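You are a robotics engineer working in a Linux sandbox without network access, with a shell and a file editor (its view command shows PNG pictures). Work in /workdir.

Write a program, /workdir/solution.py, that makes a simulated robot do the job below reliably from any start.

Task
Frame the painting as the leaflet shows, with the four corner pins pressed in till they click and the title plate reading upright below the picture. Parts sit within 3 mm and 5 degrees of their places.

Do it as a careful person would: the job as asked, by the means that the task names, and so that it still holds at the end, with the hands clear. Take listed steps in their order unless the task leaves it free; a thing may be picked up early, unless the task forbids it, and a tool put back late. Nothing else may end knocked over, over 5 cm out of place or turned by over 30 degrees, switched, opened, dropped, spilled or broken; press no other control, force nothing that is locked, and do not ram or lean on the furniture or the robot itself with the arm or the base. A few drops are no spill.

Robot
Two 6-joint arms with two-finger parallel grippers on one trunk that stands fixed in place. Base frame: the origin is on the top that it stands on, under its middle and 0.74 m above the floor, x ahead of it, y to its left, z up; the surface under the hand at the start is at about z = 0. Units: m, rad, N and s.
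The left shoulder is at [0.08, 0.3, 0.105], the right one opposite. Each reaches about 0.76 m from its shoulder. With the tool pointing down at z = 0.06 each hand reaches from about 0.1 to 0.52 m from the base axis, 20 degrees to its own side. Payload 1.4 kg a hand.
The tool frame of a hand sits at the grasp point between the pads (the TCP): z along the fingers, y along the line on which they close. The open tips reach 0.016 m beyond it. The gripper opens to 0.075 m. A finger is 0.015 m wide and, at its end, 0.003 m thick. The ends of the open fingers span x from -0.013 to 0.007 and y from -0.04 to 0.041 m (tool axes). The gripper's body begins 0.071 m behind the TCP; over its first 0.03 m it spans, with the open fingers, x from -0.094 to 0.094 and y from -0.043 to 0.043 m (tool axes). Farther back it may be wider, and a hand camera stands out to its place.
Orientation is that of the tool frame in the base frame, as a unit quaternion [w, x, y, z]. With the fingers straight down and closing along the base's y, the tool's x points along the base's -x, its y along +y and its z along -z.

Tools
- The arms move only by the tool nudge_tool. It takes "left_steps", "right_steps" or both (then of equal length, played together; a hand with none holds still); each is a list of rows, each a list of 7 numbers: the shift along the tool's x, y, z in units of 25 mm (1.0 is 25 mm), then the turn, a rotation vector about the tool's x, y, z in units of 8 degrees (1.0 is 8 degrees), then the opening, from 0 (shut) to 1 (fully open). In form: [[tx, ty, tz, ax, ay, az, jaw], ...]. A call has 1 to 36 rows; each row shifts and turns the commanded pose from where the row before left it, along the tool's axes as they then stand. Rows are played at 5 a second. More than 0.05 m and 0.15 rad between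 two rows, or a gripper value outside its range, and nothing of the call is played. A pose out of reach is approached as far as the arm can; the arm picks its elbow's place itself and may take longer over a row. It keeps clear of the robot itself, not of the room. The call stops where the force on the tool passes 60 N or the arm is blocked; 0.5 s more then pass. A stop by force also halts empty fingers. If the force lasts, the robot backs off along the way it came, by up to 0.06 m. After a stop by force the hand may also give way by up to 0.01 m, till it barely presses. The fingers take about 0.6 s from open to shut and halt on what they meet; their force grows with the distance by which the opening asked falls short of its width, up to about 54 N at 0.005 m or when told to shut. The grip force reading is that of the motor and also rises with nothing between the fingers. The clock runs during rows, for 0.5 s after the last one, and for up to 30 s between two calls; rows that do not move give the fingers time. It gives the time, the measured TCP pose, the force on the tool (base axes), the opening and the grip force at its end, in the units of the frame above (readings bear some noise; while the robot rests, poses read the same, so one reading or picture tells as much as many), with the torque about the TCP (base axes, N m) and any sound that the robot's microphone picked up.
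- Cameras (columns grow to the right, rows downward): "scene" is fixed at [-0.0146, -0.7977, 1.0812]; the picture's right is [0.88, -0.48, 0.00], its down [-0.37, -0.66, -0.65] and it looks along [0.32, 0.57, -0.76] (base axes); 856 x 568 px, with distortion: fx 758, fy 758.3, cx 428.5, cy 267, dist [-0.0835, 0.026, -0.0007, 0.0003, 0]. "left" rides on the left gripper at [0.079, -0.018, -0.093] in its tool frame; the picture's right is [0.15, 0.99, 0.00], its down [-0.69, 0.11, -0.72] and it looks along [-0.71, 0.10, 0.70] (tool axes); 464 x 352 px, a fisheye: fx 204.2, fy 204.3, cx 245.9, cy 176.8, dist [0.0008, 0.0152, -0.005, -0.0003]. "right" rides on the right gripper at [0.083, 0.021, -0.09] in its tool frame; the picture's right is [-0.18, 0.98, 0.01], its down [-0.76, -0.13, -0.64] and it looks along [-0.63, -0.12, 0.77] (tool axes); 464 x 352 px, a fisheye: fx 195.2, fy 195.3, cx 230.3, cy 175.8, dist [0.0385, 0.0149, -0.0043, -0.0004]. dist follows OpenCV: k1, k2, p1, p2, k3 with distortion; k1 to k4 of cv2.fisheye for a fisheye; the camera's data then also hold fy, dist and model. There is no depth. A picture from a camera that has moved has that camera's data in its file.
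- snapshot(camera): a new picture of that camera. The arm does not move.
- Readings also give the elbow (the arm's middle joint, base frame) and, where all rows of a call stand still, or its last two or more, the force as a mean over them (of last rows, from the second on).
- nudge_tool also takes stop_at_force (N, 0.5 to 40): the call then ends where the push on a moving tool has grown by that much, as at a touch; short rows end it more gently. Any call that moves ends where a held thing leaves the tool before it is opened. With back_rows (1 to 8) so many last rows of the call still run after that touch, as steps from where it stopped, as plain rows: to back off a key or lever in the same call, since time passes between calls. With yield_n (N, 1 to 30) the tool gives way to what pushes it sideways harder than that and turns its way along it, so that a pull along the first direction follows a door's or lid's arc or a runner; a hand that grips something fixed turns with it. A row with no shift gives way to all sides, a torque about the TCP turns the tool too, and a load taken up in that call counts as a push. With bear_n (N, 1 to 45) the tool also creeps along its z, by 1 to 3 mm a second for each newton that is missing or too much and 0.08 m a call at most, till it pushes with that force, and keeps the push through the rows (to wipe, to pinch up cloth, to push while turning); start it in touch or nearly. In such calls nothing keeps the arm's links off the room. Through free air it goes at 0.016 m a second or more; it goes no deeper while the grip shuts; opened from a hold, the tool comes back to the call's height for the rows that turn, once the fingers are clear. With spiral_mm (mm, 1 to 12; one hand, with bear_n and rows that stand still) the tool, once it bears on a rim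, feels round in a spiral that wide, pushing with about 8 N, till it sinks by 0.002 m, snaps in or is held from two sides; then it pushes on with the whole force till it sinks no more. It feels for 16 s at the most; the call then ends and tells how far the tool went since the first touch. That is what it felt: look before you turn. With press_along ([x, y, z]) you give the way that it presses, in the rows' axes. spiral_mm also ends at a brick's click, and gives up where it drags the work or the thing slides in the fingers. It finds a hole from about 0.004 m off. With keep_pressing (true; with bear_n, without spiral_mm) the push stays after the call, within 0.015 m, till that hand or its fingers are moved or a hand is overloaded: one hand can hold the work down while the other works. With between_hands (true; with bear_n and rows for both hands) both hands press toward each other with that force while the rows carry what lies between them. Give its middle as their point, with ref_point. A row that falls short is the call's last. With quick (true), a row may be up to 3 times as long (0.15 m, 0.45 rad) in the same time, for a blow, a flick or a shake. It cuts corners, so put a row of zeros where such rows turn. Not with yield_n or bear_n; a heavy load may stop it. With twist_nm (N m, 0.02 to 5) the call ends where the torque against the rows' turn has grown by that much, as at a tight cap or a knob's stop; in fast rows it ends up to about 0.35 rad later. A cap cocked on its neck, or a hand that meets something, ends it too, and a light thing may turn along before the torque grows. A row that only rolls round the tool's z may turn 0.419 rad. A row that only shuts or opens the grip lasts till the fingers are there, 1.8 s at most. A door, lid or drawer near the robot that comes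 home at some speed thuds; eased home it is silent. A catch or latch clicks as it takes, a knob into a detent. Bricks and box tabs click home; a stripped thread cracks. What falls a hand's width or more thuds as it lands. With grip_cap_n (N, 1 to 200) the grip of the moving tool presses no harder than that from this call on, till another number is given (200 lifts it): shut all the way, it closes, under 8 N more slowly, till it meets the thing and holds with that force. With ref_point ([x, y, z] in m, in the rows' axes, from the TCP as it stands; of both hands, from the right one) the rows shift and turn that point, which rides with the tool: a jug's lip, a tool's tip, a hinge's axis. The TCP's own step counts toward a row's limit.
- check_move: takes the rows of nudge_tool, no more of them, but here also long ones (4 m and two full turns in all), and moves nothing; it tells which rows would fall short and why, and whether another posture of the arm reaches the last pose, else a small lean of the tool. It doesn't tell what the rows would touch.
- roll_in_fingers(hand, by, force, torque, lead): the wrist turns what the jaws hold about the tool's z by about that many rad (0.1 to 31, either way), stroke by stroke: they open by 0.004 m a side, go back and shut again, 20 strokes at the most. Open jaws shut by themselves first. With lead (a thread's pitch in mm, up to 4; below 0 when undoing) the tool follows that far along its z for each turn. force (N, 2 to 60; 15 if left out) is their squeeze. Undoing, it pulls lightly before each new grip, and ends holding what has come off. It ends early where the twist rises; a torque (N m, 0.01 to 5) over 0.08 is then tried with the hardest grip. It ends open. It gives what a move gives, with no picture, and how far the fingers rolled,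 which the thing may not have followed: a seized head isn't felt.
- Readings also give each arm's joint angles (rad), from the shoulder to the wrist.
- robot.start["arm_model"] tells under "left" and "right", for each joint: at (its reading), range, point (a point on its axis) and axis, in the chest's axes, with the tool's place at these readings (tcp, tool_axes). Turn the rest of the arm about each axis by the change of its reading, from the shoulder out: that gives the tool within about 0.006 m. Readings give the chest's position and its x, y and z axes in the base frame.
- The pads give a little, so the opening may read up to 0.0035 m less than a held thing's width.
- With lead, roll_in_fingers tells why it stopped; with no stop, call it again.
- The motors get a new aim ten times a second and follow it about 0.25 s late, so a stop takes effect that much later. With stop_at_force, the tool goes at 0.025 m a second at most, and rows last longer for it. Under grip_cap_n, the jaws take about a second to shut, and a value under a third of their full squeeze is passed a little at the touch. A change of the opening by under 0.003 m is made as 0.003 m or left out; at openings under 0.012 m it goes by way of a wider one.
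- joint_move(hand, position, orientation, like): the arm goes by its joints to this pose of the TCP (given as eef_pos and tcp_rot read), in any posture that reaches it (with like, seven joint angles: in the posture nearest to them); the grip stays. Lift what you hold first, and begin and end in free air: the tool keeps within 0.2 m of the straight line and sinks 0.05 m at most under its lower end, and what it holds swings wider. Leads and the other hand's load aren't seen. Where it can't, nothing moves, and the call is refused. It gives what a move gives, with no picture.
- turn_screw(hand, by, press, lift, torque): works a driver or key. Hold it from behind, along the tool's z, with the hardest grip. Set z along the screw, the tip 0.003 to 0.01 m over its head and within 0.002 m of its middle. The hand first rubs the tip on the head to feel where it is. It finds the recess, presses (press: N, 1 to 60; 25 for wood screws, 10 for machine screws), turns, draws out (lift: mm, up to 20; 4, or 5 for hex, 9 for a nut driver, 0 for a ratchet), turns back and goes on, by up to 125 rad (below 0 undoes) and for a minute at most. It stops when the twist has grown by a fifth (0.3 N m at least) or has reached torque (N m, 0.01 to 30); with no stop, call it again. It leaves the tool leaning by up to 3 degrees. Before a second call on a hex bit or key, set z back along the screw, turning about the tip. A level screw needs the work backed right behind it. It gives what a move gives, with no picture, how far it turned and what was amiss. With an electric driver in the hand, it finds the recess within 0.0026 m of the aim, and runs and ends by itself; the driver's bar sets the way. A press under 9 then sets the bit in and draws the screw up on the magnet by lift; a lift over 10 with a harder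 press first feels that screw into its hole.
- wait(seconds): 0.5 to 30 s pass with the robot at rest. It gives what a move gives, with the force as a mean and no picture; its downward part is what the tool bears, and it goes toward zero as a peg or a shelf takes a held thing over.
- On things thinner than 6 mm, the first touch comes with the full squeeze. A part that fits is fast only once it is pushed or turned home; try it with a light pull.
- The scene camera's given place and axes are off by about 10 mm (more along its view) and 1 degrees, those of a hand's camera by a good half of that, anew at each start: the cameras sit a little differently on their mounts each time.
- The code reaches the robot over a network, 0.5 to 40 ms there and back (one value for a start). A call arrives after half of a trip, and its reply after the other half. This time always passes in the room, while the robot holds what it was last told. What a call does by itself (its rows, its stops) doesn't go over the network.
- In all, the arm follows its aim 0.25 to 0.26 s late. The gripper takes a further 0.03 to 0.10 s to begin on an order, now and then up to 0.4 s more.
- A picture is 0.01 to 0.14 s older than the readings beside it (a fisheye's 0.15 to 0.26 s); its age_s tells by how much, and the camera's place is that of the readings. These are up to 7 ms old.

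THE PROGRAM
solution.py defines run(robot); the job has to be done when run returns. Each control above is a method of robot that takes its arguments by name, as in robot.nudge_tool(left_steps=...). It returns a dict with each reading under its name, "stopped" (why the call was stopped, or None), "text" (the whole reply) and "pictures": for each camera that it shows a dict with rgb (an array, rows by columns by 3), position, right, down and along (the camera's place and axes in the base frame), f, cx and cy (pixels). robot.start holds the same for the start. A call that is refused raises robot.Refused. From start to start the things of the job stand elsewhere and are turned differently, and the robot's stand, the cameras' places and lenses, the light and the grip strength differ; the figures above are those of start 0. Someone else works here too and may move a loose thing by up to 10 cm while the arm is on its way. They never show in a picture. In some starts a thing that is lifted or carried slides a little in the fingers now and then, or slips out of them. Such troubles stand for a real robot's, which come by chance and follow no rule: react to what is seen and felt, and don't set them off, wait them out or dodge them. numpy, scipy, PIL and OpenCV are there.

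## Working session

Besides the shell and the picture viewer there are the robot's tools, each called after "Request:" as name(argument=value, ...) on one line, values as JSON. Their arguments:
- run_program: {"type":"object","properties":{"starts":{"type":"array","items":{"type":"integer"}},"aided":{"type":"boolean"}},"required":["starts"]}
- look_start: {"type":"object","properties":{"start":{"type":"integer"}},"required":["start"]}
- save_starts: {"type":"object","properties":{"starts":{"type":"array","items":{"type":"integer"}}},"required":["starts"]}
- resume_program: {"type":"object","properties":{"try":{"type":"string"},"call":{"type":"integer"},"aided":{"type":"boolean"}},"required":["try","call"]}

Start 0 reads:
time_s: 0.0
left_eef_pos: [0.3988, 0.2962, 0.1299]
left_tcp_rot: [0.003, -0.004, 1.0, -0.005]
left_wrist_force: [0.0, -0.4, 0.2]
left_moment: [-0.06, 0.01, 0.0]
left_opening: 0.075
left_gripper_force: 0.0
left_joint angles: [0.005, 0.433, 0.0, 1.276, 1.428, 1.56, 0.012]
left_elbow: [0.1909, 0.2987, 0.345]
right_eef_pos: [0.399, -0.297, 0.1308]
right_tcp_rot: [0.003, 0.004, 1.0, 0.004]
right_wrist_force: [-1.0, 1.2, 0.2]
right_moment: [0.01, 0.0, -0.01]
right_opening: 0.075
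right_gripper_force: 0.1
right_joint angles: [0.003, 0.433, 0.0, 1.272, 1.429, 1.564, 0.012]
right_elbow: [0.191, -0.2991, 0.345]
chest position: [-0.0001, -0.0001, 0.1051]
chest axes: [[1.0, 0.0, 0.0], [0.0, 1.0, 0.0], [0.0, 0.0, 1.0]]
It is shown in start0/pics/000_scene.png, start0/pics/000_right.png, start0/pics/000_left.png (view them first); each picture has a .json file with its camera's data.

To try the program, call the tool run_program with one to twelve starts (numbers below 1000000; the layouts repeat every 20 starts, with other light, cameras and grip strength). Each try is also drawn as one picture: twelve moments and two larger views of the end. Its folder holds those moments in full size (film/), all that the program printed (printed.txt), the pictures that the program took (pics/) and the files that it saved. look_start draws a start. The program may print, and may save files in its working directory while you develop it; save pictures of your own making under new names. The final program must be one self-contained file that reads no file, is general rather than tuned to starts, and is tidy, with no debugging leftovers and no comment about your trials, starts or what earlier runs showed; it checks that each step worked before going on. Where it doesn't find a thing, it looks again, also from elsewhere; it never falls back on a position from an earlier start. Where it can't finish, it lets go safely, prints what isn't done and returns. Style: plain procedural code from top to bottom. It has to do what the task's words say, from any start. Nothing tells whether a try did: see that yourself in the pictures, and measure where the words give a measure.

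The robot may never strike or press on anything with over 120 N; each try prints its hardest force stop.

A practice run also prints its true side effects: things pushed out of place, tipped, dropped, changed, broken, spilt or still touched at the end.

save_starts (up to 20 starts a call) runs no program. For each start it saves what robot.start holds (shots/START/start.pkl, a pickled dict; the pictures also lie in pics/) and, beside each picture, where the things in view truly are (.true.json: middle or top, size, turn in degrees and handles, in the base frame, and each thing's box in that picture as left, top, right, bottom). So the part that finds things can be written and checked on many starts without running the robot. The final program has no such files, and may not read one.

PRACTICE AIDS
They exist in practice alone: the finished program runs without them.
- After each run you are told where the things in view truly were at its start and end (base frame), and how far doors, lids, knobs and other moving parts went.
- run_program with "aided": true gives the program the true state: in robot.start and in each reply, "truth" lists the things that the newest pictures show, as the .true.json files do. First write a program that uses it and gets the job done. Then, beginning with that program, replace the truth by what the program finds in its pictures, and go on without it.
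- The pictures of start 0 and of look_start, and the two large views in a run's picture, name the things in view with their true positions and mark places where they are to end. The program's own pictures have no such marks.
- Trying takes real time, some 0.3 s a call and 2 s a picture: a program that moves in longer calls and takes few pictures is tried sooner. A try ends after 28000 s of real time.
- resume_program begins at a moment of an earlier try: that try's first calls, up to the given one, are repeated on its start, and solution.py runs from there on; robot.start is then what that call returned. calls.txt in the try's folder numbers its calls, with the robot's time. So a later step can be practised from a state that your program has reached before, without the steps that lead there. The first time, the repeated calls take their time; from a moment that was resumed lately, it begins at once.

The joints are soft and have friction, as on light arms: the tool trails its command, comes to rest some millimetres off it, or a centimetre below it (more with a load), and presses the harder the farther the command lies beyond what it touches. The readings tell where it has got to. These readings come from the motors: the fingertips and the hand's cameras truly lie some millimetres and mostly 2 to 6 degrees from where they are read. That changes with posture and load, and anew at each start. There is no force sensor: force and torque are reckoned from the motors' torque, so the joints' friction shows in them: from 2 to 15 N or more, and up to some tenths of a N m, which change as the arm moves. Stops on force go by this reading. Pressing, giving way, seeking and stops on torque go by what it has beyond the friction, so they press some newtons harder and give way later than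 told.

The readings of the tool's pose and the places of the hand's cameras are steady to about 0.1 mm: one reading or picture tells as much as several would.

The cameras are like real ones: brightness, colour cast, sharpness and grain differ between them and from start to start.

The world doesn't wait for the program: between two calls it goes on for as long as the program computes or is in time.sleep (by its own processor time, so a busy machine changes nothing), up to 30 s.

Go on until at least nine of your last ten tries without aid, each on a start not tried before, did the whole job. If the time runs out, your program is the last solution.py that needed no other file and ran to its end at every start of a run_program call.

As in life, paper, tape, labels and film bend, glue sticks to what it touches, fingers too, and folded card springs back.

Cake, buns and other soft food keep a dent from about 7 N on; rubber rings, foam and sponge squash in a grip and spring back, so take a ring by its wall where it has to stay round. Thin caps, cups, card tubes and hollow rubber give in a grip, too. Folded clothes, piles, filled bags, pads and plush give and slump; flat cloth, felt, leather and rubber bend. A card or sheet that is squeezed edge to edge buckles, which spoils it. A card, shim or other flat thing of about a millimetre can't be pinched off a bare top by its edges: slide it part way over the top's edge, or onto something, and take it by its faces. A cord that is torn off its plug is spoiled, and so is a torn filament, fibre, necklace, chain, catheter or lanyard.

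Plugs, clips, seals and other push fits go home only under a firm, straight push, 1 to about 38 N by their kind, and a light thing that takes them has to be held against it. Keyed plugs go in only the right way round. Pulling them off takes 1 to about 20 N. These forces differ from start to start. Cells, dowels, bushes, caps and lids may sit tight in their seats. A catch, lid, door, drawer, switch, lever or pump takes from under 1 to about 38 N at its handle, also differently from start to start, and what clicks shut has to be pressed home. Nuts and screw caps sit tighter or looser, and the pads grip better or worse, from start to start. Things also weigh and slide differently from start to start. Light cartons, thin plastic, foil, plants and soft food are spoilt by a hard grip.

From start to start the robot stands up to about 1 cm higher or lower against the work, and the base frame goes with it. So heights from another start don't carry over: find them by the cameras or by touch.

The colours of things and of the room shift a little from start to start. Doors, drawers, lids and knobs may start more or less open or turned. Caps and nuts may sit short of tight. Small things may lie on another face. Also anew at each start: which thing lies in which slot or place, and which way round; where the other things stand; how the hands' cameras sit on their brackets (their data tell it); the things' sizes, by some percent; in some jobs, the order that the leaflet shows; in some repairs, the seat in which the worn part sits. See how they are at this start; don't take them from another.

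```bash
cd /workdir; ls -laR . | head -50; cat start0/pics/*.json; nproc; free -g
```

```text
.:
total 16
drwxr-xr-x  4 agent agent 4096 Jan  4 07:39 .
drwxr-xr-x 22 root  root  4096 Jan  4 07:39 ..
drwxr-xr-x  2 agent agent 4096 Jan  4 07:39 pics
drwxr-xr-x  3 agent agent 4096 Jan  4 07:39 start0

./pics:
total 8
drwxr-xr-x 2 agent agent 4096 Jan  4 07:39 .
drwxr-xr-x 4 agent agent 4096 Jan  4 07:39 ..

./start0:
total 12
drwxr-xr-x 3 agent agent 4096 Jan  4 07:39 .
drwxr-xr-x 4 agent agent 4096 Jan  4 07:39 ..
drwxr-xr-x 2 agent agent 4096 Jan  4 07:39 pics

./start0/pics:
total 1252
drwxr-xr-x 2 agent agent   4096 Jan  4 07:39 .
drwxr-xr-x 3 agent agent   4096 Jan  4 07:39 ..
-rw-r--r-- 1 agent agent    273 Jan  1  1970 000_left.json
-rw-r--r-- 1 agent agent 243742 Jan  1  1970 000_left.png
-rw-r--r-- 1 agent agent    277 Jan  1  1970 000_right.json
-rw-r--r-- 1 agent agent 240435 Jan  1  1970 000_right.png
-rw-r--r-- 1 agent agent    276 Jan  1  1970 000_scene.json
-rw-r--r-- 1 agent agent 771083 Jan  1  1970 000_scene.png
{"position": [0.3197, 0.2785, 0.2215], "right": [-0.152, 0.9883, -0.0139], "down": [0.6864, 0.1157, 0.718], "along": [0.7112, 0.0996, -0.6959], "f": 204.2, "cx": 245.9, "cy": 176.8, "fy": 204.3, "dist": [0.0008, 0.0152, -0.005, -0.0003], "model": "fisheye", "age_s": 0.158}{"position": [0.3139, -0.2759, 0.2202], "right": [0.188, 0.9822, -0.0005], "down": [0.7517, -0.1436, 0.6437], "along": [0.6322, -0.1213, -0.7653], "f": 195.2, "cx": 230.3, "cy": 175.8, "fy": 195.3, "dist": [0.0385, 0.0149, -0.0043, -0.0004], "model": "fisheye", "age_s": 0.217}{"position": [-0.0146, -0.7977, 1.0812], "right": [0.876, -0.4824, 0.0], "down": [-0.3651, -0.6631, -0.6534], "along": [0.3152, 0.5724, -0.757], "f": 758.0, "cx": 428.5, "cy": 267.0, "fy": 758.3, "dist": [-0.0835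, 0.026, -0.0007, 0.0003, 0], "model": "radial", "age_s": 0.076}2
               total        used        free      shared  buff/cache   available
Mem:               3           0           3           0           0           3
Swap:              0           0           0
```

View /workdir/start0/pics/000_scene.png

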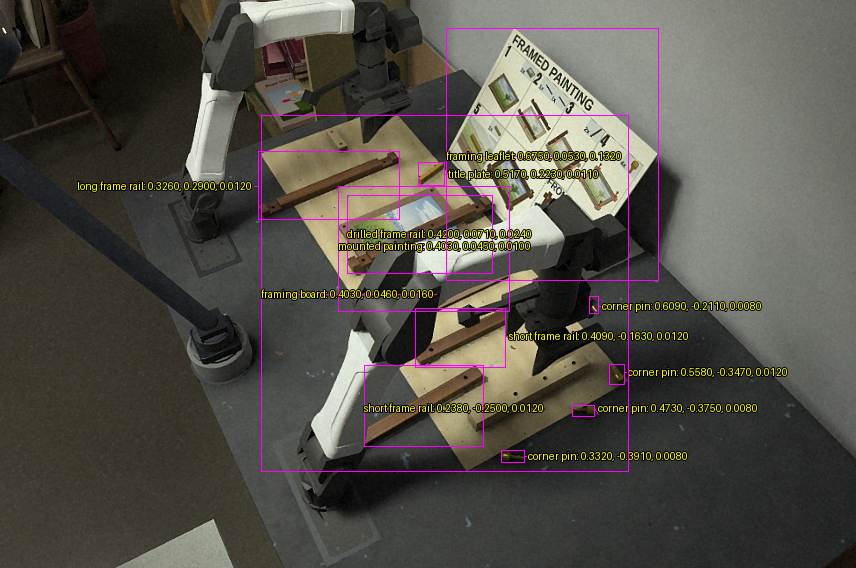

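View /workdir/start0/pics/000_right.png

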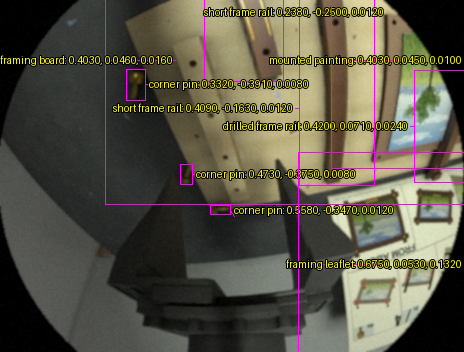

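View /workdir/start0/pics/000_left.png

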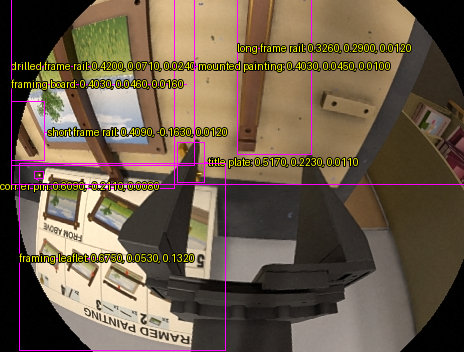

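Request:
save_starts(starts=[0,1,2,3,4,5,6,7,8,9,10,11,12,13,14,15,16,17,18,19])

```text
shots/0: start.pkl, pics/000_scene.true.json, pics/000_right.true.json, pics/000_left.true.json
shots/1: start.pkl, pics/000_scene.true.json, pics/000_right.true.json, pics/000_left.true.json
shots/2: start.pkl, pics/000_scene.true.json, pics/000_right.true.json, pics/000_left.true.json
shots/3: start.pkl, pics/000_scene.true.json, pics/000_right.true.json, pics/000_left.true.json
shots/4: start.pkl, pics/000_scene.true.json, pics/000_right.true.json, pics/000_left.true.json
shots/5: start.pkl, pics/000_scene.true.json, pics/000_right.true.json, pics/000_left.true.json
shots/6: start.pkl, pics/000_scene.true.json, pics/000_right.true.json, pics/000_left.true.json
shots/7: start.pkl, pics/000_scene.true.json, pics/000_right.true.json, pics/000_left.true.json
shots/8: start.pkl, pics/000_scene.true.json, pics/000_right.true.json, pics/000_left.true.json
shots/9: start.pkl, pics/000_scene.true.json, pics/000_right.true.json, pics/000_left.true.json
shots/10: start.pkl, pics/000_scene.true.json, pics/000_right.true.json, pics/000_left.true.json
shots/11: start.pkl, pics/000_scene.true.json, pics/000_right.true.json, pics/000_left.true.json
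shots/12: start.pkl, pics/000_scene.true.json, pics/000_right.true.json, pics/000_left.true.json
shots/13: start.pkl, pics/000_scene.true.json, pics/000_right.true.json, pics/000_left.true.json
shots/14: start.pkl, pics/000_scene.true.json, pics/000_right.true.json, pics/000_left.true.json
shots/15: start.pkl, pics/000_scene.true.json, pics/000_right.true.json, pics/000_left.true.json
shots/16: start.pkl, pics/000_scene.true.json, pics/000_right.true.json, pics/000_left.true.json
shots/17: start.pkl, pics/000_scene.true.json, pics/000_right.true.json, pics/000_left.true.json
shots/18: start.pkl, pics/000_scene.true.json, pics/000_right.true.json, pics/000_left.true.json
shots/19: start.pkl, pics/000_scene.true.json, pics/000_right.true.json, pics/000_left.true.json
```

```bash
cd /workdir; ls shots/0 shots/0/pics; python3 -c "
import json,pickle
d=json.load(open('shots/0/pics/000_scene.true.json'))
print(json.dumps(d,indent=None))
s=pickle.load(open('shots/0/start.pkl','rb'))
for k,v in s.items():
    if k!='pictures': print(k,v)
for k,v in s['pictures'].items(): print(k,{a:(b if a!='rgb' else b.shape) for a,b in v.items()})
"; python3 -c "import cv2,scipy,numpy,sys;print(cv2.__version__,scipy.__version__,numpy.__version__,sys.version)"; pip list 2>/dev/null; which gcc g++ cc
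```

```text
shots/0:
pics
start.pkl

shots/0/pics:
000_left.json
000_left.png
000_left.true.json
000_right.json
000_right.png
000_right.true.json
000_scene.json
000_scene.png
000_scene.true.json
{"time_s": 0.0, "things": [{"name": "drilled frame rail", "centre": [0.42, 0.071, 0.024], "size": [0.304, 0.023, 0.017], "yaw": 4.0, "tilt": 0, "foot_top_z": [0.016, 0.033], "box": [347, 195, 492, 273]}, {"name": "long frame rail", "centre": [0.326, 0.29, 0.012], "size": [0.304, 0.023, 0.017], "yaw": 3.0, "tilt": 0, "foot_top_z": [0.004, 0.021], "box": [258, 151, 399, 219]}, {"name": "short frame rail", "centre": [0.409, -0.163, 0.012], "size": [0.247, 0.023, 0.017], "yaw": -178.0, "tilt": 0, "foot_top_z": [0.004, 0.021], "box": [415, 308, 505, 367]}, {"name": "short frame rail", "centre": [0.238, -0.25, 0.012], "size": [0.247, 0.023, 0.017], "yaw": -176.0, "tilt": 2, "foot_top_z": [0.0, 0.024], "box": [364, 365, 483, 446]}, {"name": "title plate", "centre": [0.517, 0.223, 0.011], "size": [0.066, 0.015, 0.016], "yaw": -162.0, "tilt": 90, "foot_top_z": [0.004, 0.019], "box": [418, 162, 444, 185]}, {"name": "corner pin", "centre": [0.609, -0.211, 0.008], "size": [0.016, 0.016, 0.034], "yaw": 176.0, "tilt": 90, "foot_top_z": [-0.001, 0.016], "box": [589, 296, 598, 313]}, {"name": "corner pin", "centre": [0.332, -0.391, 0.008], "size": [0.016, 0.016, 0.034], "yaw": -36.0, "tilt": 90, "foot_top_z": [0.0, 0.016], "box": [501, 450, 524, 462]}, {"name": "corner pin", "centre": [0.558, -0.347, 0.012], "size": [0.016, 0.016, 0.034], "yaw": 175.0, "tilt": 90, "foot_top_z": [0.002, 0.021], "box": [609, 364, 624, 384]}, {"name": "corner pin", "centre": [0.473, -0.375, 0.008], "size": [0.016, 0.016, 0.034], "yaw": -170.0, "tilt": 90, "foot_top_z": [0.0, 0.016], "box": [572, 405, 594, 416]}, {"name":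 "mounted painting", "centre": [0.403, 0.045, 0.01], "size": [0.27, 0.213, 0.012], "yaw": -88.0, "tilt": 0, "foot_top_z": [0.004, 0.016], "box": [338, 186, 509, 311]}, {"name": "framing board", "centre": [0.403, 0.046, 0.016], "size": [0.834, 0.313, 0.032], "yaw": -88.0, "tilt": 0, "foot_top_z": [0.0, 0.032], "box": [261, 115, 628, 471]}, {"name": "framing leaflet", "centre": [0.675, 0.053, 0.132], "size": [0.417, 0.191, 0.263], "yaw": -89.0, "tilt": 0, "foot_top_z": [0.0, 0.263], "box": [446, 28, 658, 280]}]}
stopped None
text time_s: 0.0
left_eef_pos: [0.3988, 0.2962, 0.1299]
left_tcp_rot: [0.003, -0.004, 1.0, -0.005]
left_wrist_force: [0.0, -0.4, 0.2]
left_moment: [-0.06, 0.01, 0.0]
left_opening: 0.075
left_gripper_force: 0.0
left_joint angles: [0.005, 0.433, 0.0, 1.276, 1.428, 1.56, 0.012]
left_elbow: [0.1909, 0.2987, 0.345]
right_eef_pos: [0.399, -0.297, 0.1308]
right_tcp_rot: [0.003, 0.004, 1.0, 0.004]
right_wrist_force: [-1.0, 1.2, 0.2]
right_moment: [0.01, 0.0, -0.01]
right_opening: 0.075
right_gripper_force: 0.1
right_joint angles: [0.003, 0.433, 0.0, 1.272, 1.429, 1.564, 0.012]
right_elbow: [0.191, -0.2991, 0.345]
chest position: [-0.0001, -0.0001, 0.1051]
chest axes: [[1.0, 0.0, 0.0], [0.0, 1.0, 0.0], [0.0, 0.0, 1.0]]
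time_s 0.0
left_eef_pos [0.3988, 0.2962, 0.1299]
left_tcp_rot [0.003, -0.004, 1.0, -0.005]
left_wrist_force [0.0, -0.4, 0.2]
left_moment [-0.06, 0.01, 0.0]
left_opening 0.075
left_gripper_force 0.0
left_joint angles [0.005, 0.433, 0.0, 1.276, 1.428, 1.56, 0.012]
left_elbow [0.1909, 0.2987, 0.345]
right_eef_pos [0.399, -0.297, 0.1308]
right_tcp_rot [0.003, 0.004, 1.0, 0.004]
right_wrist_force [-1.0, 1.2, 0.2]
right_moment [0.01, 0.0, -0.01]
right_opening 0.075
right_gripper_force 0.1
right_joint angles [0.003, 0.433, 0.0, 1.272, 1.429, 1.564, 0.012]
right_elbow [0.191, -0.2991, 0.345]
chest position [-0.0001, -0.0001, 0.1051]
chest axes [[1.0, 0.0, 0.0], [0.0, 1.0, 0.0], [0.0, 0.0, 1.0]]
arm_model {'left': {'at': [0.00489, 0.43232, 0.0, 1.27653, 1.42733, 1.56085, 0.01222], 'range': [[-2.58309, 3.01942], [-1.53589, 2.05949], [0.0, 0.0], [0.03491, 3.05433], [-1.53589, 1.53589], [0.03491, 3.10669], [-2.05949, 2.05949]], 'point': [[0.06, 0.3, -0.0409], [0.08, 0.2999, 0.0], [0.08, 0.2999, 0.0], [0.1906, 0.2993, 0.2397], [0.4415, 0.2981, 0.2654], [0.4814, 0.298, 0.1916], [0.4421, 0.2978, 0.1561]], 'axis': [[0.0, 0.0, -1.0], [0.0048, 1.0, 0.0], [0.0, 0.0, 0.0], [0.0048, 1.0, 0.0], [0.0048, 1.0, 0.0], [1.0, -0.0048, 0.0052], [-0.0052, 0.01, 0.9999]], 'slides': [False, False, False, False, False, False, False], 'tcp': [0.3988, 0.2962, 0.0249], 'tool_axes': [[-1.0, -0.0074, -0.0051], [-0.0073, 0.9999, -0.01], [0.0052, -0.01, -0.9999]]}, 'right': {'at': [0.00401, 0.43302, 0.0, 1.27287, 1.42995, 1.56399, 0.01309], 'range': [[-2.58309, 3.01942], [-1.53589, 2.05949], [0.0, 0.0], [0.03491, 3.05433], [-1.53589, 1.53589], [0.03491, 3.10669], [-2.05949, 2.05949]], 'point': [[0.06, -0.3, -0.0409], [0.08, -0.2999, 0.0], [0.08, -0.2999, 0.0], [0.1908, -0.2994, 0.2397], [0.4416, -0.2984, 0.2661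], [0.4816, -0.2983, 0.1923], [0.4423, -0.2982, 0.1568]], 'axis': [[0.0, 0.0, 1.0], [-0.0041, 1.0, 0.0], [0.0, 0.0, 0.0], [-0.0041, 1.0, 0.0], [-0.0041, 1.0, 0.0], [-1.0, -0.0041, -0.0058], [0.0058, 0.0068, -1.0]], 'slides': [False, False, False, False, False, False, False], 'tcp': [0.399, -0.2969, 0.0256], 'tool_axes': [[-0.9999, 0.009, -0.0057], [0.0089, 0.9999, 0.0068], [0.0058, 0.0068, -1.0]]}}
scene {'position': array([-0.0146, -0.7977,  1.0812]), 'right': array([ 0.876 , -0.4824,  0.    ]), 'down': array([-0.3651, -0.6631, -0.6534]), 'along': array([ 0.3152,  0.5724, -0.757 ]), 'f': 758.0, 'cx': 428.5, 'cy': 267.0, 'fy': 758.3, 'dist': array([-0.0835,  0.026 , -0.0007,  0.0003,  0.    ]), 'model': 'radial', 'age_s': 0.076, 'rgb': (568, 856, 3)}
right {'position': array([ 0.3139, -0.2759,  0.2202]), 'right': array([ 1.880e-01,  9.822e-01, -5.000e-04]), 'down': array([ 0.7517, -0.1436,  0.6437]), 'along': array([ 0.6322, -0.1213, -0.7653]), 'f': 195.2, 'cx': 230.3, 'cy': 175.8, 'fy': 195.3, 'dist': array([ 0.0385,  0.0149, -0.0043, -0.0004]), 'model': 'fisheye', 'age_s': 0.217, 'rgb': (352, 464, 3)}
left {'position': array([0.3197, 0.2785, 0.2215]), 'right': array([-0.152 ,  0.9883, -0.0139]), 'down': array([0.6864, 0.1157, 0.718 ]), 'along': array([ 0.7112,  0.0996, -0.6959]), 'f': 204.2, 'cx': 245.9, 'cy': 176.8, 'fy': 204.3, 'dist': array([ 0.0008,  0.0152, -0.005 , -0.0003]), 'model': 'fisheye', 'age_s': 0.158, 'rgb': (352, 464, 3)}
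4.12.0 1.16.1 2.3.5 3.13.15 (main, Aug  5 2026, 12:25:43) [GCC 15.3.0]which: no gcc in (/usr/local/sbin:/usr/local/bin:/usr/sbin:/usr/bin:/sbin:/bin)
which: no g++ in (/usr/local/sbin:/usr/local/bin:/usr/sbin:/usr/bin:/sbin:/bin)
which: no cc in (/usr/local/sbin:/usr/local/bin:/usr/sbin:/usr/bin:/sbin:/bin)
```

View /workdir/shots/0/pics/000_scene.png

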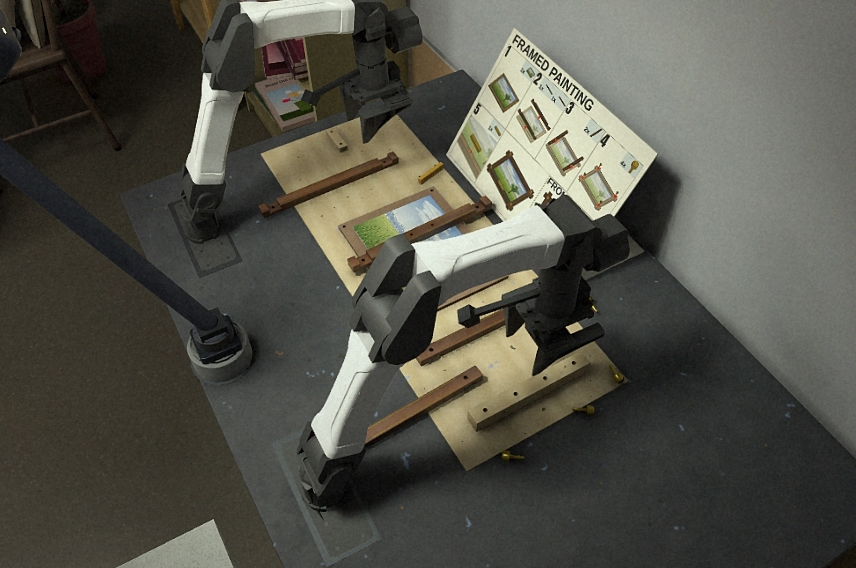

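```bash
cd /workdir; mkdir -p v; python3 -c "
import json,cv2,numpy as np
for s in range(20):
    seen={}
    print('---',s)
    d=json.load(open(f'shots/{s}/pics/000_scene.true.json'))
    for t in d['things']:
        print(' ',t['name'][:14].ljust(14),t['centre'],t['size'],t['yaw'],t['tilt'],t['foot_top_z'], {k:v for k,v in t.items() if k not in('name','centre','size','yaw','tilt','foot_top_z','box')} or '')
for g in range(5):
    ims=[cv2.imread(f'shots/{s}/pics/000_scene.png') for s in range(4*g,4*g+4)]
    cv2.imwrite(f'v/g{g}.png',np.vstack([np.hstack(ims[:2]),np.hstack(ims[2:])]))
"
```

```text
--- 0
  drilled frame  [0.42, 0.071, 0.024] [0.304, 0.023, 0.017] 4.0 0 [0.016, 0.033] 
  long frame rai [0.326, 0.29, 0.012] [0.304, 0.023, 0.017] 3.0 0 [0.004, 0.021] 
  short frame ra [0.409, -0.163, 0.012] [0.247, 0.023, 0.017] -178.0 0 [0.004, 0.021] 
  short frame ra [0.238, -0.25, 0.012] [0.247, 0.023, 0.017] -176.0 2 [0.0, 0.024] 
  title plate    [0.517, 0.223, 0.011] [0.066, 0.015, 0.016] -162.0 90 [0.004, 0.019] 
  corner pin     [0.609, -0.211, 0.008] [0.016, 0.016, 0.034] 176.0 90 [-0.001, 0.016] 
  corner pin     [0.332, -0.391, 0.008] [0.016, 0.016, 0.034] -36.0 90 [0.0, 0.016] 
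  corner pin     [0.558, -0.347, 0.012] [0.016, 0.016, 0.034] 175.0 90 [0.002, 0.021] 
  corner pin     [0.473, -0.375, 0.008] [0.016, 0.016, 0.034] -170.0 90 [0.0, 0.016] 
  mounted painti [0.403, 0.045, 0.01] [0.27, 0.213, 0.012] -88.0 0 [0.004, 0.016] 
  framing board  [0.403, 0.046, 0.016] [0.834, 0.313, 0.032] -88.0 0 [0.0, 0.032] 
  framing leafle [0.675, 0.053, 0.132] [0.417, 0.191, 0.263] -89.0 0 [0.0, 0.263] 
--- 1
  drilled frame  [0.265, 0.232, 0.004] [0.3, 0.022, 0.017] 1.0 0 [-0.004, 0.013] 
  long frame rai [0.363, 0.164, 0.004] [0.3, 0.022, 0.017] 173.0 0 [-0.004, 0.013] 
  short frame ra [0.38, -0.28, 0.004] [0.244, 0.022, 0.017] -177.0 0 [-0.004, 0.013] 
  short frame ra [0.247, -0.47, 0.004] [0.244, 0.022, 0.017] -99.0 0 [-0.004, 0.013] 
  title plate    [0.272, 0.331, 0.002] [0.065, 0.015, 0.016] 153.0 5 [-0.009, 0.013] 
  corner pin     [0.484, -0.392, 0.004] [0.016, 0.016, 0.034] 89.0 90 [-0.007, 0.015] 
  corner pin     [0.352, -0.362, 0.004] [0.016, 0.016, 0.034] -63.0 90 [-0.004, 0.012] 
  corner pin     [0.515, -0.461, 0.004] [0.016, 0.016, 0.034] 100.0 90 [-0.007, 0.014] 
  corner pin     [0.348, -0.488, 0.004] [0.016, 0.016, 0.034] -178.0 90 [-0.006, 0.013] 
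  framing board  [0.371, -0.074, 0.008] [0.823, 0.308, 0.032] -87.0 0 [-0.008, 0.024] 
  mounted painti [0.371, -0.074, 0.002] [0.267, 0.211, 0.012] -87.0 0 [-0.004, 0.008] 
  framing leafle [0.634, -0.062, 0.116] [0.391, 0.18, 0.247] -87.0 0 [-0.008, 0.239] 
--- 2
  drilled frame  [0.421, 0.276, 0.012] [0.298, 0.022, 0.017] 174.0 0 [0.003, 0.02] 
  long frame rai [0.412, 0.228, 0.012] [0.298, 0.022, 0.017] 170.0 0 [0.003, 0.02] 
  short frame ra [0.232, -0.174, 0.012] [0.242, 0.022, 0.017] -9.0 0 [0.003, 0.02] 
  short frame ra [0.365, -0.277, 0.012] [0.242, 0.022, 0.017] 175.0 0 [0.003, 0.02] 
  title plate    [0.316, 0.34, 0.011] [0.065, 0.015, 0.016] -10.0 0 [0.003, 0.019] 
  corner pin     [0.22, -0.387, 0.011] [0.016, 0.016, 0.033] 140.0 90 [0.003, 0.019] 
  corner pin     [0.42, -0.403, 0.011] [0.016, 0.016, 0.033] -23.0 90 [0.003, 0.019] 
  corner pin     [0.445, -0.323, 0.011] [0.016, 0.016, 0.033] 137.0 90 [0.003, 0.019] 
  corner pin     [0.235, -0.348, 0.011] [0.016, 0.016, 0.033] 42.0 90 [0.003, 0.019] 
  framing board  [0.392, -0.001, 0.015] [0.815, 0.306, 0.031] -96.0 0 [0.0, 0.031] 
  mounted painti [0.392, -0.001, 0.009] [0.264, 0.209, 0.012] -96.0 0 [0.003, 0.015] 
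  framing leafle [0.66, -0.031, 0.122] [0.389, 0.178, 0.245] -96.0 0 [0.0, 0.245] 
--- 3
  drilled frame  [0.359, 0.25, 0.008] [0.298, 0.022, 0.017] 2.0 0 [-0.001, 0.016] 
  long frame rai [0.472, 0.341, 0.008] [0.298, 0.022, 0.017] -3.0 0 [-0.001, 0.016] 
  short frame ra [0.378, -0.168, 0.008] [0.243, 0.022, 0.017] -177.0 0 [-0.001, 0.016] 
  short frame ra [0.56, -0.376, 0.004] [0.243, 0.022, 0.017] 84.0 0 [-0.004, 0.012] 
  title plate    [0.441, 0.424, 0.007] [0.065, 0.015, 0.016] -17.0 0 [-0.001, 0.015] 
  corner pin     [0.41, -0.263, 0.007] [0.016, 0.016, 0.033] 6.0 90 [-0.001, 0.015] 
  corner pin     [0.427, -0.352, 0.007] [0.016, 0.016, 0.033] -157.0 90 [-0.001, 0.015] 
  corner pin     [0.294, -0.404, 0.003] [0.016, 0.016, 0.033] 112.0 90 [-0.004, 0.011] 
  corner pin     [0.285, -0.231, 0.007] [0.016, 0.016, 0.033] 15.0 90 [-0.001, 0.015] 
  mounted painti [0.369, 0.036, 0.005] [0.265, 0.209, 0.012] -87.0 0 [-0.001, 0.011] 
  framing board  [0.369, 0.036, 0.011] [0.817, 0.306, 0.032] -87.0 0 [-0.004, 0.027] 
  framing leafle [0.63, 0.066, 0.12] [0.395, 0.181, 0.249] -88.0 0 [-0.004, 0.245] 
--- 4
  drilled frame  [0.346, 0.382, 0.009] [0.304, 0.023, 0.017] -179.0 0 [0.001, 0.018] 
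  long frame rai [0.274, 0.312, 0.009] [0.304, 0.023, 0.017] 2.0 0 [0.001, 0.018] 
  short frame ra [0.316, -0.114, 0.009] [0.247, 0.023, 0.017] -179.0 0 [0.001, 0.018] 
  short frame ra [0.506, -0.178, 0.009] [0.247, 0.023, 0.017] 19.0 0 [0.001, 0.018] 
  title plate    [0.42, 0.47, 0.009] [0.066, 0.015, 0.016] 26.0 0 [0.001, 0.017] 
  corner pin     [0.367, -0.222, 0.009] [0.016, 0.016, 0.034] -17.0 90 [0.001, 0.017] 
  corner pin     [0.378, -0.321, 0.005] [0.016, 0.016, 0.034] 38.0 90 [-0.003, 0.013] 
  corner pin     [0.231, -0.335, 0.005] [0.016, 0.016, 0.034] -165.0 90 [-0.004, 0.014] 
  corner pin     [0.506, -0.297, 0.009] [0.016, 0.016, 0.034] 13.0 90 [0.001, 0.017] 
  mounted painti [0.355, 0.106, 0.007] [0.269, 0.213, 0.012] -87.0 0 [0.001, 0.013] 
  framing board  [0.355, 0.106, 0.013] [0.832, 0.312, 0.032] -87.0 0 [-0.003, 0.029] 
  framing leafle [0.618, 0.121, 0.122] [0.395, 0.181, 0.25] -87.0 0 [-0.003, 0.247] 
--- 5
  drilled frame  [0.3, 0.179, 0.003] [0.309, 0.023, 0.017] 5.0 0 [-0.006, 0.012] 
  long frame rai [0.343, 0.25, 0.003] [0.309, 0.023, 0.017] 12.0 0 [-0.006, 0.012] 
  short frame ra [0.472, -0.287, 0.003] [0.251, 0.023, 0.017] 175.0 0 [-0.006, 0.012] 
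  short frame ra [0.503, -0.354, 0.003] [0.251, 0.023, 0.017] -173.0 0 [-0.006, 0.012] 
  title plate    [0.289, 0.341, 0.003] [0.067, 0.015, 0.016] -109.0 0 [-0.006, 0.011] 
  corner pin     [0.416, -0.448, 0.003] [0.016, 0.016, 0.035] 28.0 90 [-0.006, 0.011] 
  corner pin     [0.239, -0.371, -0.001] [0.016, 0.016, 0.035] -153.0 90 [-0.011, 0.008] 
  corner pin     [0.349, -0.38, 0.003] [0.016, 0.016, 0.035] -39.0 90 [-0.006, 0.011] 
  framing board  [0.379, -0.043, 0.007] [0.847, 0.317, 0.033] -84.0 0 [-0.009, 0.023] 
  mounted painti [0.379, -0.043, 0.001] [0.274, 0.217, 0.013] -84.0 0 [-0.006, 0.007] 
  framing leafle [0.641, -0.017, 0.113] [0.389, 0.178, 0.246] -84.0 0 [-0.009, 0.236] 
--- 6
  drilled frame  [0.353, 0.298, 0.004] [0.309, 0.023, 0.017] 5.0 0 [-0.005, 0.013] 
  long frame rai [0.376, 0.23, 0.004] [0.309, 0.023, 0.017] -168.0 0 [-0.005, 0.013] 
  short frame ra [0.309, -0.257, 0.004] [0.251, 0.023, 0.017] 1.0 0 [-0.005, 0.013] 
  short frame ra [0.276, -0.416, 0.004] [0.251, 0.023, 0.017] -113.0 3 [-0.008, 0.016] 
  title plate    [0.297, 0.347, 0.004] [0.067, 0.015, 0.016] 167.0 0 [-0.005, 0.012] 
  corner pin     [0.572, -0.485, 0.0] [0.016, 0.016, 0.035] -83.0 90 [-0.011, 0.01] 
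  corner pin     [0.633, -0.388, 0.0] [0.016, 0.016, 0.035] 170.0 90 [-0.01, 0.009] 
  corner pin     [0.444, -0.306, 0.004] [0.016, 0.016, 0.035] -18.0 90 [-0.008, 0.015] 
  corner pin     [0.382, -0.318, 0.003] [0.016, 0.016, 0.035] 18.0 90 [-0.006, 0.013] 
  mounted painti [0.394, -0.005, 0.002] [0.275, 0.217, 0.013] -84.0 0 [-0.005, 0.008] 
  framing board  [0.394, -0.005, 0.008] [0.847, 0.318, 0.033] -84.0 0 [-0.008, 0.024] 
  framing leafle [0.657, 0.023, 0.119] [0.404, 0.185, 0.255] -84.0 0 [-0.008, 0.247] 
--- 7
  drilled frame  [0.28, 0.37, 0.01] [0.318, 0.024, 0.018] -2.0 0 [0.001, 0.019] 
  long frame rai [0.29, 0.299, 0.01] [0.318, 0.024, 0.018] 9.0 0 [0.001, 0.019] 
  short frame ra [0.247, -0.155, 0.01] [0.259, 0.024, 0.018] -170.0 0 [0.001, 0.019] 
  short frame ra [0.321, -0.224, 0.01] [0.259, 0.024, 0.018] -174.0 0 [0.001, 0.019] 
  title plate    [0.319, 0.476, 0.01] [0.069, 0.016, 0.017] 31.0 0 [0.001, 0.018] 
  corner pin     [0.467, -0.171, 0.009] [0.017, 0.017, 0.036] 108.0 90 [0.001, 0.018] 
  corner pin     [0.514, -0.254, 0.006] [0.017, 0.017, 0.036] -38.0 90 [-0.005, 0.016] 
  corner pin     [0.507, -0.341, 0.006] [0.017, 0.017, 0.036] 159.0 90 [-0.003, 0.014] 
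  corner pin     [0.467, -0.368, 0.006] [0.017, 0.017, 0.036] 72.0 90 [-0.003, 0.014] 
  framing leafle [0.565, 0.081, 0.122] [0.394, 0.181, 0.249] -86.0 0 [-0.003, 0.246] 
  mounted painti [0.303, 0.062, 0.008] [0.283, 0.223, 0.013] -86.0 0 [0.001, 0.014] 
  framing board  [0.303, 0.062, 0.014] [0.872, 0.327, 0.034] -86.0 0 [-0.003, 0.031] 
--- 8
  drilled frame  [0.438, 0.261, 0.007] [0.299, 0.022, 0.017] 166.0 0 [-0.001, 0.015] 
  long frame rai [0.42, 0.204, 0.007] [0.299, 0.022, 0.017] 174.0 0 [-0.001, 0.015] 
  short frame ra [0.379, -0.212, 0.007] [0.243, 0.022, 0.017] 174.0 0 [-0.001, 0.015] 
  short frame ra [0.404, -0.303, 0.007] [0.243, 0.022, 0.017] -177.0 0 [-0.001, 0.015] 
  title plate    [0.505, 0.346, 0.006] [0.065, 0.015, 0.016] 128.0 0 [-0.001, 0.014] 
  corner pin     [0.28, -0.405, 0.006] [0.016, 0.016, 0.033] -50.0 90 [-0.001, 0.014] 
  corner pin     [0.456, -0.178, 0.006] [0.016, 0.016, 0.033] 10.0 90 [-0.001, 0.014] 
  corner pin     [0.207, -0.231, 0.003] [0.016, 0.016, 0.033] 48.0 90 [-0.005, 0.011] 
  corner pin     [0.422, -0.474, 0.003] [0.016, 0.016, 0.033] -77.0 90 [-0.008, 0.014] 
  framing board  [0.399, -0.009, 0.011] [0.818, 0.307, 0.032] -96.0 0 [-0.005, 0.026] 
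  mounted painti [0.399, -0.009, 0.005] [0.265, 0.209, 0.012] -96.0 0 [-0.001, 0.011] 
  framing leafle [0.661, -0.035, 0.119] [0.393, 0.18, 0.249] -96.0 0 [-0.005, 0.243] 
--- 9
  drilled frame  [0.383, 0.301, 0.01] [0.316, 0.024, 0.018] 170.0 0 [0.001, 0.019] 
  long frame rai [0.389, 0.21, 0.01] [0.316, 0.024, 0.018] 177.0 0 [0.001, 0.019] 
  short frame ra [0.369, -0.232, 0.01] [0.257, 0.024, 0.018] 177.0 0 [0.001, 0.019] 
  short frame ra [0.46, -0.347, 0.01] [0.257, 0.024, 0.018] -179.0 0 [0.001, 0.019] 
  title plate    [0.435, 0.359, 0.012] [0.069, 0.016, 0.017] -18.0 6 [0.0, 0.024] 
  corner pin     [0.378, -0.42, 0.009] [0.017, 0.017, 0.035] -75.0 90 [0.001, 0.018] 
  corner pin     [0.233, -0.378, 0.009] [0.017, 0.017, 0.035] -103.0 90 [0.001, 0.018] 
  corner pin     [0.588, -0.418, 0.006] [0.017, 0.017, 0.035] -5.0 90 [-0.006, 0.017] 
  corner pin     [0.256, -0.189, 0.009] [0.017, 0.017, 0.035] -94.0 90 [0.001, 0.018] 
  framing board  [0.379, -0.016, 0.014] [0.865, 0.324, 0.033] -93.0 0 [-0.003, 0.031] 
  mounted painti [0.379, -0.016, 0.007] [0.28, 0.221, 0.013] -93.0 0 [0.001, 0.014] 
  framing leafle [0.642, -0.028, 0.125] [0.406, 0.186, 0.256] -93.0 0 [-0.003, 0.254] 
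--- 10
  drilled frame  [0.379, 0.231, 0.012] [0.303, 0.023, 0.017] -4.0 0 [0.003, 0.02] 
  long frame rai [0.384, 0.15, 0.012] [0.303, 0.023, 0.017] 179.0 0 [0.003, 0.02] 
  short frame ra [0.379, -0.274, 0.012] [0.246, 0.023, 0.017] 179.0 0 [0.003, 0.02] 
  short frame ra [0.46, -0.504, 0.011] [0.246, 0.023, 0.017] -153.0 2 [0.0, 0.022] 
  title plate    [0.458, 0.263, 0.011] [0.066, 0.015, 0.016] 4.0 0 [0.003, 0.02] 
  corner pin     [0.461, -0.379, 0.011] [0.016, 0.016, 0.034] -71.0 90 [0.003, 0.02] 
  corner pin     [0.212, -0.116, 0.008] [0.016, 0.016, 0.034] -1.0 90 [0.0, 0.016] 
  corner pin     [0.155, -0.166, 0.008] [0.016, 0.016, 0.034] 178.0 90 [-0.003, 0.019] 
  corner pin     [0.282, -0.497, 0.008] [0.016, 0.016, 0.034] -50.0 90 [0.0, 0.016] 
  framing board  [0.381, -0.066, 0.016] [0.829, 0.311, 0.032] -91.0 0 [0.0, 0.032] 
  mounted painti [0.381, -0.066, 0.01] [0.269, 0.212, 0.012] -91.0 0 [0.003, 0.016] 
  framing leafle [0.646, -0.07, 0.13] [0.413, 0.189, 0.261] -91.0 0 [0.0, 0.26] 
--- 11
  drilled frame  [0.349, 0.335, 0.008] [0.32, 0.024, 0.018] 7.0 0 [-0.001, 0.017] 
  long frame rai [0.349, 0.402, 0.008] [0.32, 0.024, 0.018] 8.0 0 [-0.001, 0.017] 
  short frame ra [0.2, -0.083, 0.008] [0.26, 0.024, 0.018] 156.0 0 [-0.001, 0.017] 
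  short frame ra [0.5, -0.159, 0.008] [0.26, 0.024, 0.018] 160.0 0 [-0.001, 0.017] 
  title plate    [0.398, 0.483, 0.007] [0.07, 0.016, 0.017] -110.0 0 [-0.001, 0.016] 
  corner pin     [0.44, -0.322, 0.007] [0.017, 0.017, 0.036] 40.0 90 [-0.004, 0.019] 
  corner pin     [0.344, -0.123, 0.007] [0.017, 0.017, 0.036] 52.0 90 [-0.004, 0.019] 
  corner pin     [0.462, -0.086, 0.007] [0.017, 0.017, 0.036] 20.0 90 [-0.004, 0.019] 
  corner pin     [0.349, -0.326, 0.007] [0.017, 0.017, 0.036] -168.0 90 [-0.003, 0.017] 
  mounted painti [0.346, 0.102, 0.005] [0.284, 0.224, 0.013] -88.0 0 [-0.001, 0.012] 
  framing board  [0.346, 0.102, 0.012] [0.875, 0.328, 0.034] -88.0 0 [-0.005, 0.029] 
  framing leafle [0.616, 0.111, 0.128] [0.42, 0.192, 0.265] -88.0 0 [-0.005, 0.26] 
--- 12
  drilled frame  [0.251, 0.166, 0.007] [0.31, 0.023, 0.017] 178.0 0 [-0.002, 0.015] 
  long frame rai [0.481, 0.232, 0.007] [0.31, 0.023, 0.017] 157.0 0 [-0.002, 0.015] 
  short frame ra [0.339, -0.257, 0.007] [0.252, 0.023, 0.017] 175.0 0 [-0.002, 0.015] 
  short frame ra [0.276, -0.294, 0.007] [0.252, 0.023, 0.017] 172.0 0 [-0.002, 0.015] 
  title plate    [0.362, 0.41, 0.002] [0.067, 0.015, 0.016] 168.0 0 [-0.006, 0.011] 
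  corner pin     [0.191, -0.328, 0.006] [0.016, 0.016, 0.035] 93.0 90 [-0.002, 0.014] 
  corner pin     [0.235, -0.428, 0.006] [0.016, 0.016, 0.035] -11.0 90 [-0.002, 0.014] 
  corner pin     [0.18, -0.398, 0.006] [0.016, 0.016, 0.035] 149.0 90 [-0.002, 0.014] 
  corner pin     [0.282, -0.195, 0.006] [0.016, 0.016, 0.035] -97.0 90 [-0.002, 0.014] 
  framing board  [0.35, -0.032, 0.011] [0.848, 0.318, 0.033] -93.0 0 [-0.006, 0.027] 
  mounted painti [0.35, -0.032, 0.004] [0.275, 0.217, 0.013] -93.0 0 [-0.002, 0.011] 
  framing leafle [0.614, -0.045, 0.12] [0.398, 0.183, 0.252] -93.0 0 [-0.006, 0.246] 
--- 13
  drilled frame  [0.41, 0.274, 0.004] [0.3, 0.022, 0.017] 172.0 0 [-0.005, 0.012] 
  long frame rai [0.396, 0.23, 0.004] [0.3, 0.022, 0.017] 174.0 0 [-0.005, 0.012] 
  short frame ra [0.357, -0.191, 0.004] [0.244, 0.022, 0.017] 173.0 0 [-0.005, 0.012] 
  short frame ra [0.31, -0.305, 0.004] [0.244, 0.022, 0.017] -8.0 0 [-0.005, 0.012] 
  title plate    [0.381, 0.383, 0.003] [0.065, 0.015, 0.016] -88.0 0 [-0.005, 0.011] 
  corner pin     [0.502, -0.408, -0.001] [0.016, 0.016, 0.034] -171.0 90 [-0.009, 0.007] 
  corner pin     [0.26, -0.43, -0.001] [0.016, 0.016, 0.034] 154.0 90 [-0.009, 0.007] 
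  corner pin     [0.212, -0.359, 0.003] [0.016, 0.016, 0.034] 135.0 90 [-0.005, 0.011] 
  corner pin     [0.46, -0.342, 0.003] [0.016, 0.016, 0.034] -39.0 90 [-0.005, 0.011] 
  framing board  [0.387, -0.006, 0.007] [0.823, 0.309, 0.032] -97.0 0 [-0.009, 0.023] 
  mounted painti [0.387, -0.006, 0.001] [0.267, 0.211, 0.012] -97.0 0 [-0.005, 0.007] 
  framing leafle [0.652, -0.03, 0.119] [0.403, 0.185, 0.255] -96.0 0 [-0.009, 0.246] 
--- 14
  drilled frame  [0.33, 0.34, 0.009] [0.313, 0.023, 0.018] 179.0 0 [0.0, 0.018] 
  long frame rai [0.407, 0.446, 0.009] [0.313, 0.023, 0.018] -5.0 0 [0.0, 0.018] 
  short frame ra [0.365, -0.059, 0.009] [0.255, 0.023, 0.018] 175.0 0 [0.0, 0.018] 
  short frame ra [0.41, -0.16, 0.009] [0.255, 0.023, 0.018] 1.0 0 [0.0, 0.018] 
  title plate    [0.502, 0.485, 0.008] [0.068, 0.016, 0.017] -175.0 0 [0.0, 0.017] 
  corner pin     [0.312, -0.097, 0.008] [0.017, 0.017, 0.035] 105.0 90 [0.0, 0.017] 
  corner pin     [0.224, -0.16, 0.008] [0.017, 0.017, 0.035] -52.0 90 [0.0, 0.017] 
  corner pin     [0.429, -0.252, 0.008] [0.017, 0.017, 0.035] -95.0 90 [0.0, 0.017] 
  corner pin     [0.203, -0.106, 0.008] [0.017, 0.017, 0.035] -115.0 90 [0.0, 0.017] 
  mounted painti [0.383, 0.155, 0.006] [0.278, 0.22, 0.013] -95.0 0 [0.0, 0.013] 
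  framing board  [0.383, 0.155, 0.013] [0.858, 0.322, 0.033] -95.0 0 [-0.004, 0.029] 
  framing leafle [0.646, 0.133, 0.127] [0.413, 0.19, 0.261] -95.0 0 [-0.004, 0.257] 
--- 15
  drilled frame  [0.502, 0.576, 0.008] [0.308, 0.023, 0.017] -5.0 0 [0.0, 0.017] 
  long frame rai [0.429, 0.517, 0.008] [0.308, 0.023, 0.017] 176.0 0 [0.0, 0.017] 
  short frame ra [0.398, 0.076, 0.008] [0.25, 0.023, 0.017] 171.0 0 [0.0, 0.017] 
  short frame ra [0.219, -0.121, 0.006] [0.25, 0.023, 0.017] 142.0 12 [-0.004, 0.017] 
  title plate    [0.432, 0.476, 0.008] [0.067, 0.015, 0.016] 3.0 0 [0.0, 0.016] 
  corner pin     [0.524, 0.116, 0.008] [0.016, 0.016, 0.035] 173.0 90 [0.0, 0.016] 
  corner pin     [0.557, 0.047, 0.008] [0.016, 0.016, 0.035] 5.0 90 [0.0, 0.016] 
  corner pin     [0.429, -0.117, 0.008] [0.016, 0.016, 0.035] -153.0 90 [0.0, 0.016] 
  corner pin     [0.24, 0.098, 0.008] [0.016, 0.016, 0.035] -140.0 90 [0.0, 0.016] 
  mounted painti [0.412, 0.297, 0.006] [0.273, 0.216, 0.012] -94.0 0 [0.0, 0.012] 
  framing board  [0.412, 0.297, 0.012] [0.844, 0.316, 0.033] -94.0 0 [-0.004, 0.028] 
--- 16
  drilled frame  [0.476, 0.31, 0.006] [0.315, 0.024, 0.018] 180.0 0 [-0.003, 0.015] 
  long frame rai [0.375, 0.231, 0.006] [0.315, 0.024, 0.018] -178.0 0 [-0.003, 0.015] 
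  short frame ra [0.396, -0.248, 0.006] [0.256, 0.024, 0.018] -180.0 0 [-0.003, 0.015] 
  short frame ra [0.442, -0.318, 0.006] [0.256, 0.024, 0.018] 3.0 0 [-0.003, 0.015] 
  title plate    [0.343, 0.361, 0.008] [0.069, 0.016, 0.017] 147.0 8 [-0.004, 0.021] 
  corner pin     [0.276, -0.328, 0.005] [0.017, 0.017, 0.035] -36.0 90 [-0.004, 0.015] 
  corner pin     [0.531, -0.186, 0.006] [0.017, 0.017, 0.035] -75.0 90 [-0.004, 0.016] 
  corner pin     [0.645, -0.4, 0.002] [0.017, 0.017, 0.035] -170.0 90 [-0.008, 0.012] 
  corner pin     [0.318, -0.438, 0.005] [0.017, 0.017, 0.035] -17.0 90 [-0.004, 0.015] 
  framing board  [0.407, -0.017, 0.01] [0.864, 0.324, 0.033] -85.0 0 [-0.007, 0.027] 
  mounted painti [0.407, -0.017, 0.004] [0.28, 0.221, 0.013] -85.0 0 [-0.003, 0.01] 
  framing leafle [0.67, 0.004, 0.119] [0.399, 0.183, 0.252] -85.0 0 [-0.007, 0.246] 
--- 17
  drilled frame  [0.335, 0.403, 0.007] [0.309, 0.023, 0.017] -179.0 0 [-0.001, 0.016] 
  long frame rai [0.35, 0.323, 0.007] [0.309, 0.023, 0.017] 2.0 0 [-0.001, 0.016] 
  short frame ra [0.209, -0.139, 0.007] [0.251, 0.023, 0.017] 10.0 2 [-0.005, 0.02] 
  short frame ra [0.439, -0.195, 0.007] [0.251, 0.023, 0.017] 6.0 0 [-0.001, 0.016] 
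  title plate    [0.447, 0.45, 0.007] [0.067, 0.015, 0.016] 6.0 0 [-0.001, 0.015] 
  corner pin     [0.223, -0.25, 0.007] [0.016, 0.016, 0.035] 111.0 90 [-0.001, 0.015] 
  corner pin     [0.508, -0.271, 0.007] [0.016, 0.016, 0.035] 13.0 90 [-0.001, 0.015] 
  corner pin     [0.318, -0.332, 0.003] [0.016, 0.016, 0.035] 86.0 90 [-0.005, 0.011] 
  corner pin     [0.451, -0.305, 0.007] [0.016, 0.016, 0.035] -20.0 90 [-0.001, 0.015] 
  mounted painti [0.361, 0.102, 0.005] [0.274, 0.216, 0.012] -87.0 0 [-0.001, 0.011] 
  framing board  [0.361, 0.102, 0.011] [0.845, 0.317, 0.033] -87.0 0 [-0.005, 0.027] 
  framing leafle [0.624, 0.115, 0.119] [0.393, 0.18, 0.249] -87.0 0 [-0.005, 0.243] 
--- 18
  drilled frame  [0.381, 0.27, 0.011] [0.302, 0.023, 0.017] -5.0 0 [0.003, 0.02] 
  long frame rai [0.371, 0.197, 0.011] [0.302, 0.023, 0.017] 177.0 0 [0.003, 0.02] 
  short frame ra [0.242, -0.231, 0.011] [0.246, 0.023, 0.017] 6.0 0 [0.003, 0.02] 
  short frame ra [0.344, -0.3, 0.011] [0.246, 0.023, 0.017] 175.0 0 [0.003, 0.02] 
  title plate    [0.349, 0.367, 0.011] [0.066, 0.015, 0.016] -66.0 0 [0.003, 0.019] 
  corner pin     [0.167, -0.344, 0.007] [0.016, 0.016, 0.034] -172.0 90 [-0.001, 0.015] 
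  corner pin     [0.393, -0.239, 0.011] [0.016, 0.016, 0.034] -61.0 90 [0.003, 0.019] 
  corner pin     [0.495, -0.091, 0.011] [0.016, 0.016, 0.034] 72.0 90 [0.003, 0.019] 
  corner pin     [0.222, -0.426, 0.011] [0.016, 0.016, 0.034] -130.0 90 [0.003, 0.019] 
  framing board  [0.359, -0.019, 0.015] [0.828, 0.31, 0.032] -93.0 0 [-0.001, 0.031] 
  mounted painti [0.359, -0.019, 0.009] [0.268, 0.212, 0.012] -93.0 0 [0.003, 0.015] 
  framing leafle [0.623, -0.034, 0.126] [0.402, 0.184, 0.254] -93.0 0 [-0.001, 0.253] 
--- 19
  drilled frame  [0.216, 0.16, 0.008] [0.321, 0.024, 0.018] -174.0 0 [-0.001, 0.017] 
  long frame rai [0.351, 0.268, 0.008] [0.321, 0.024, 0.018] 5.0 0 [-0.001, 0.017] 
  short frame ra [0.462, -0.272, 0.008] [0.261, 0.024, 0.018] 89.0 0 [-0.001, 0.017] 
  short frame ra [0.497, -0.441, 0.008] [0.261, 0.024, 0.018] -174.0 0 [-0.001, 0.017] 
  title plate    [0.321, 0.372, 0.007] [0.07, 0.016, 0.017] -119.0 90 [-0.001, 0.015] 
  corner pin     [0.175, -0.148, 0.007] [0.017, 0.017, 0.036] -118.0 90 [-0.002, 0.016] 
  corner pin     [0.318, -0.23, 0.007] [0.017, 0.017, 0.036] 154.0 90 [-0.002, 0.016] 
  corner pin     [0.171, -0.463, 0.007] [0.017, 0.017, 0.036] 122.0 90 [-0.002, 0.016] 
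  corner pin     [0.413, -0.212, 0.007] [0.017, 0.017, 0.036] -22.0 90 [-0.002, 0.016] 
  framing board  [0.309, -0.033, 0.012] [0.879, 0.33, 0.034] -86.0 0 [-0.005, 0.028] 
  mounted painti [0.309, -0.033, 0.005] [0.285, 0.225, 0.013] -86.0 0 [-0.001, 0.012] 
  framing leafle [0.572, -0.015, 0.122] [0.404, 0.185, 0.255] -86.0 0 [-0.005, 0.25] 
```

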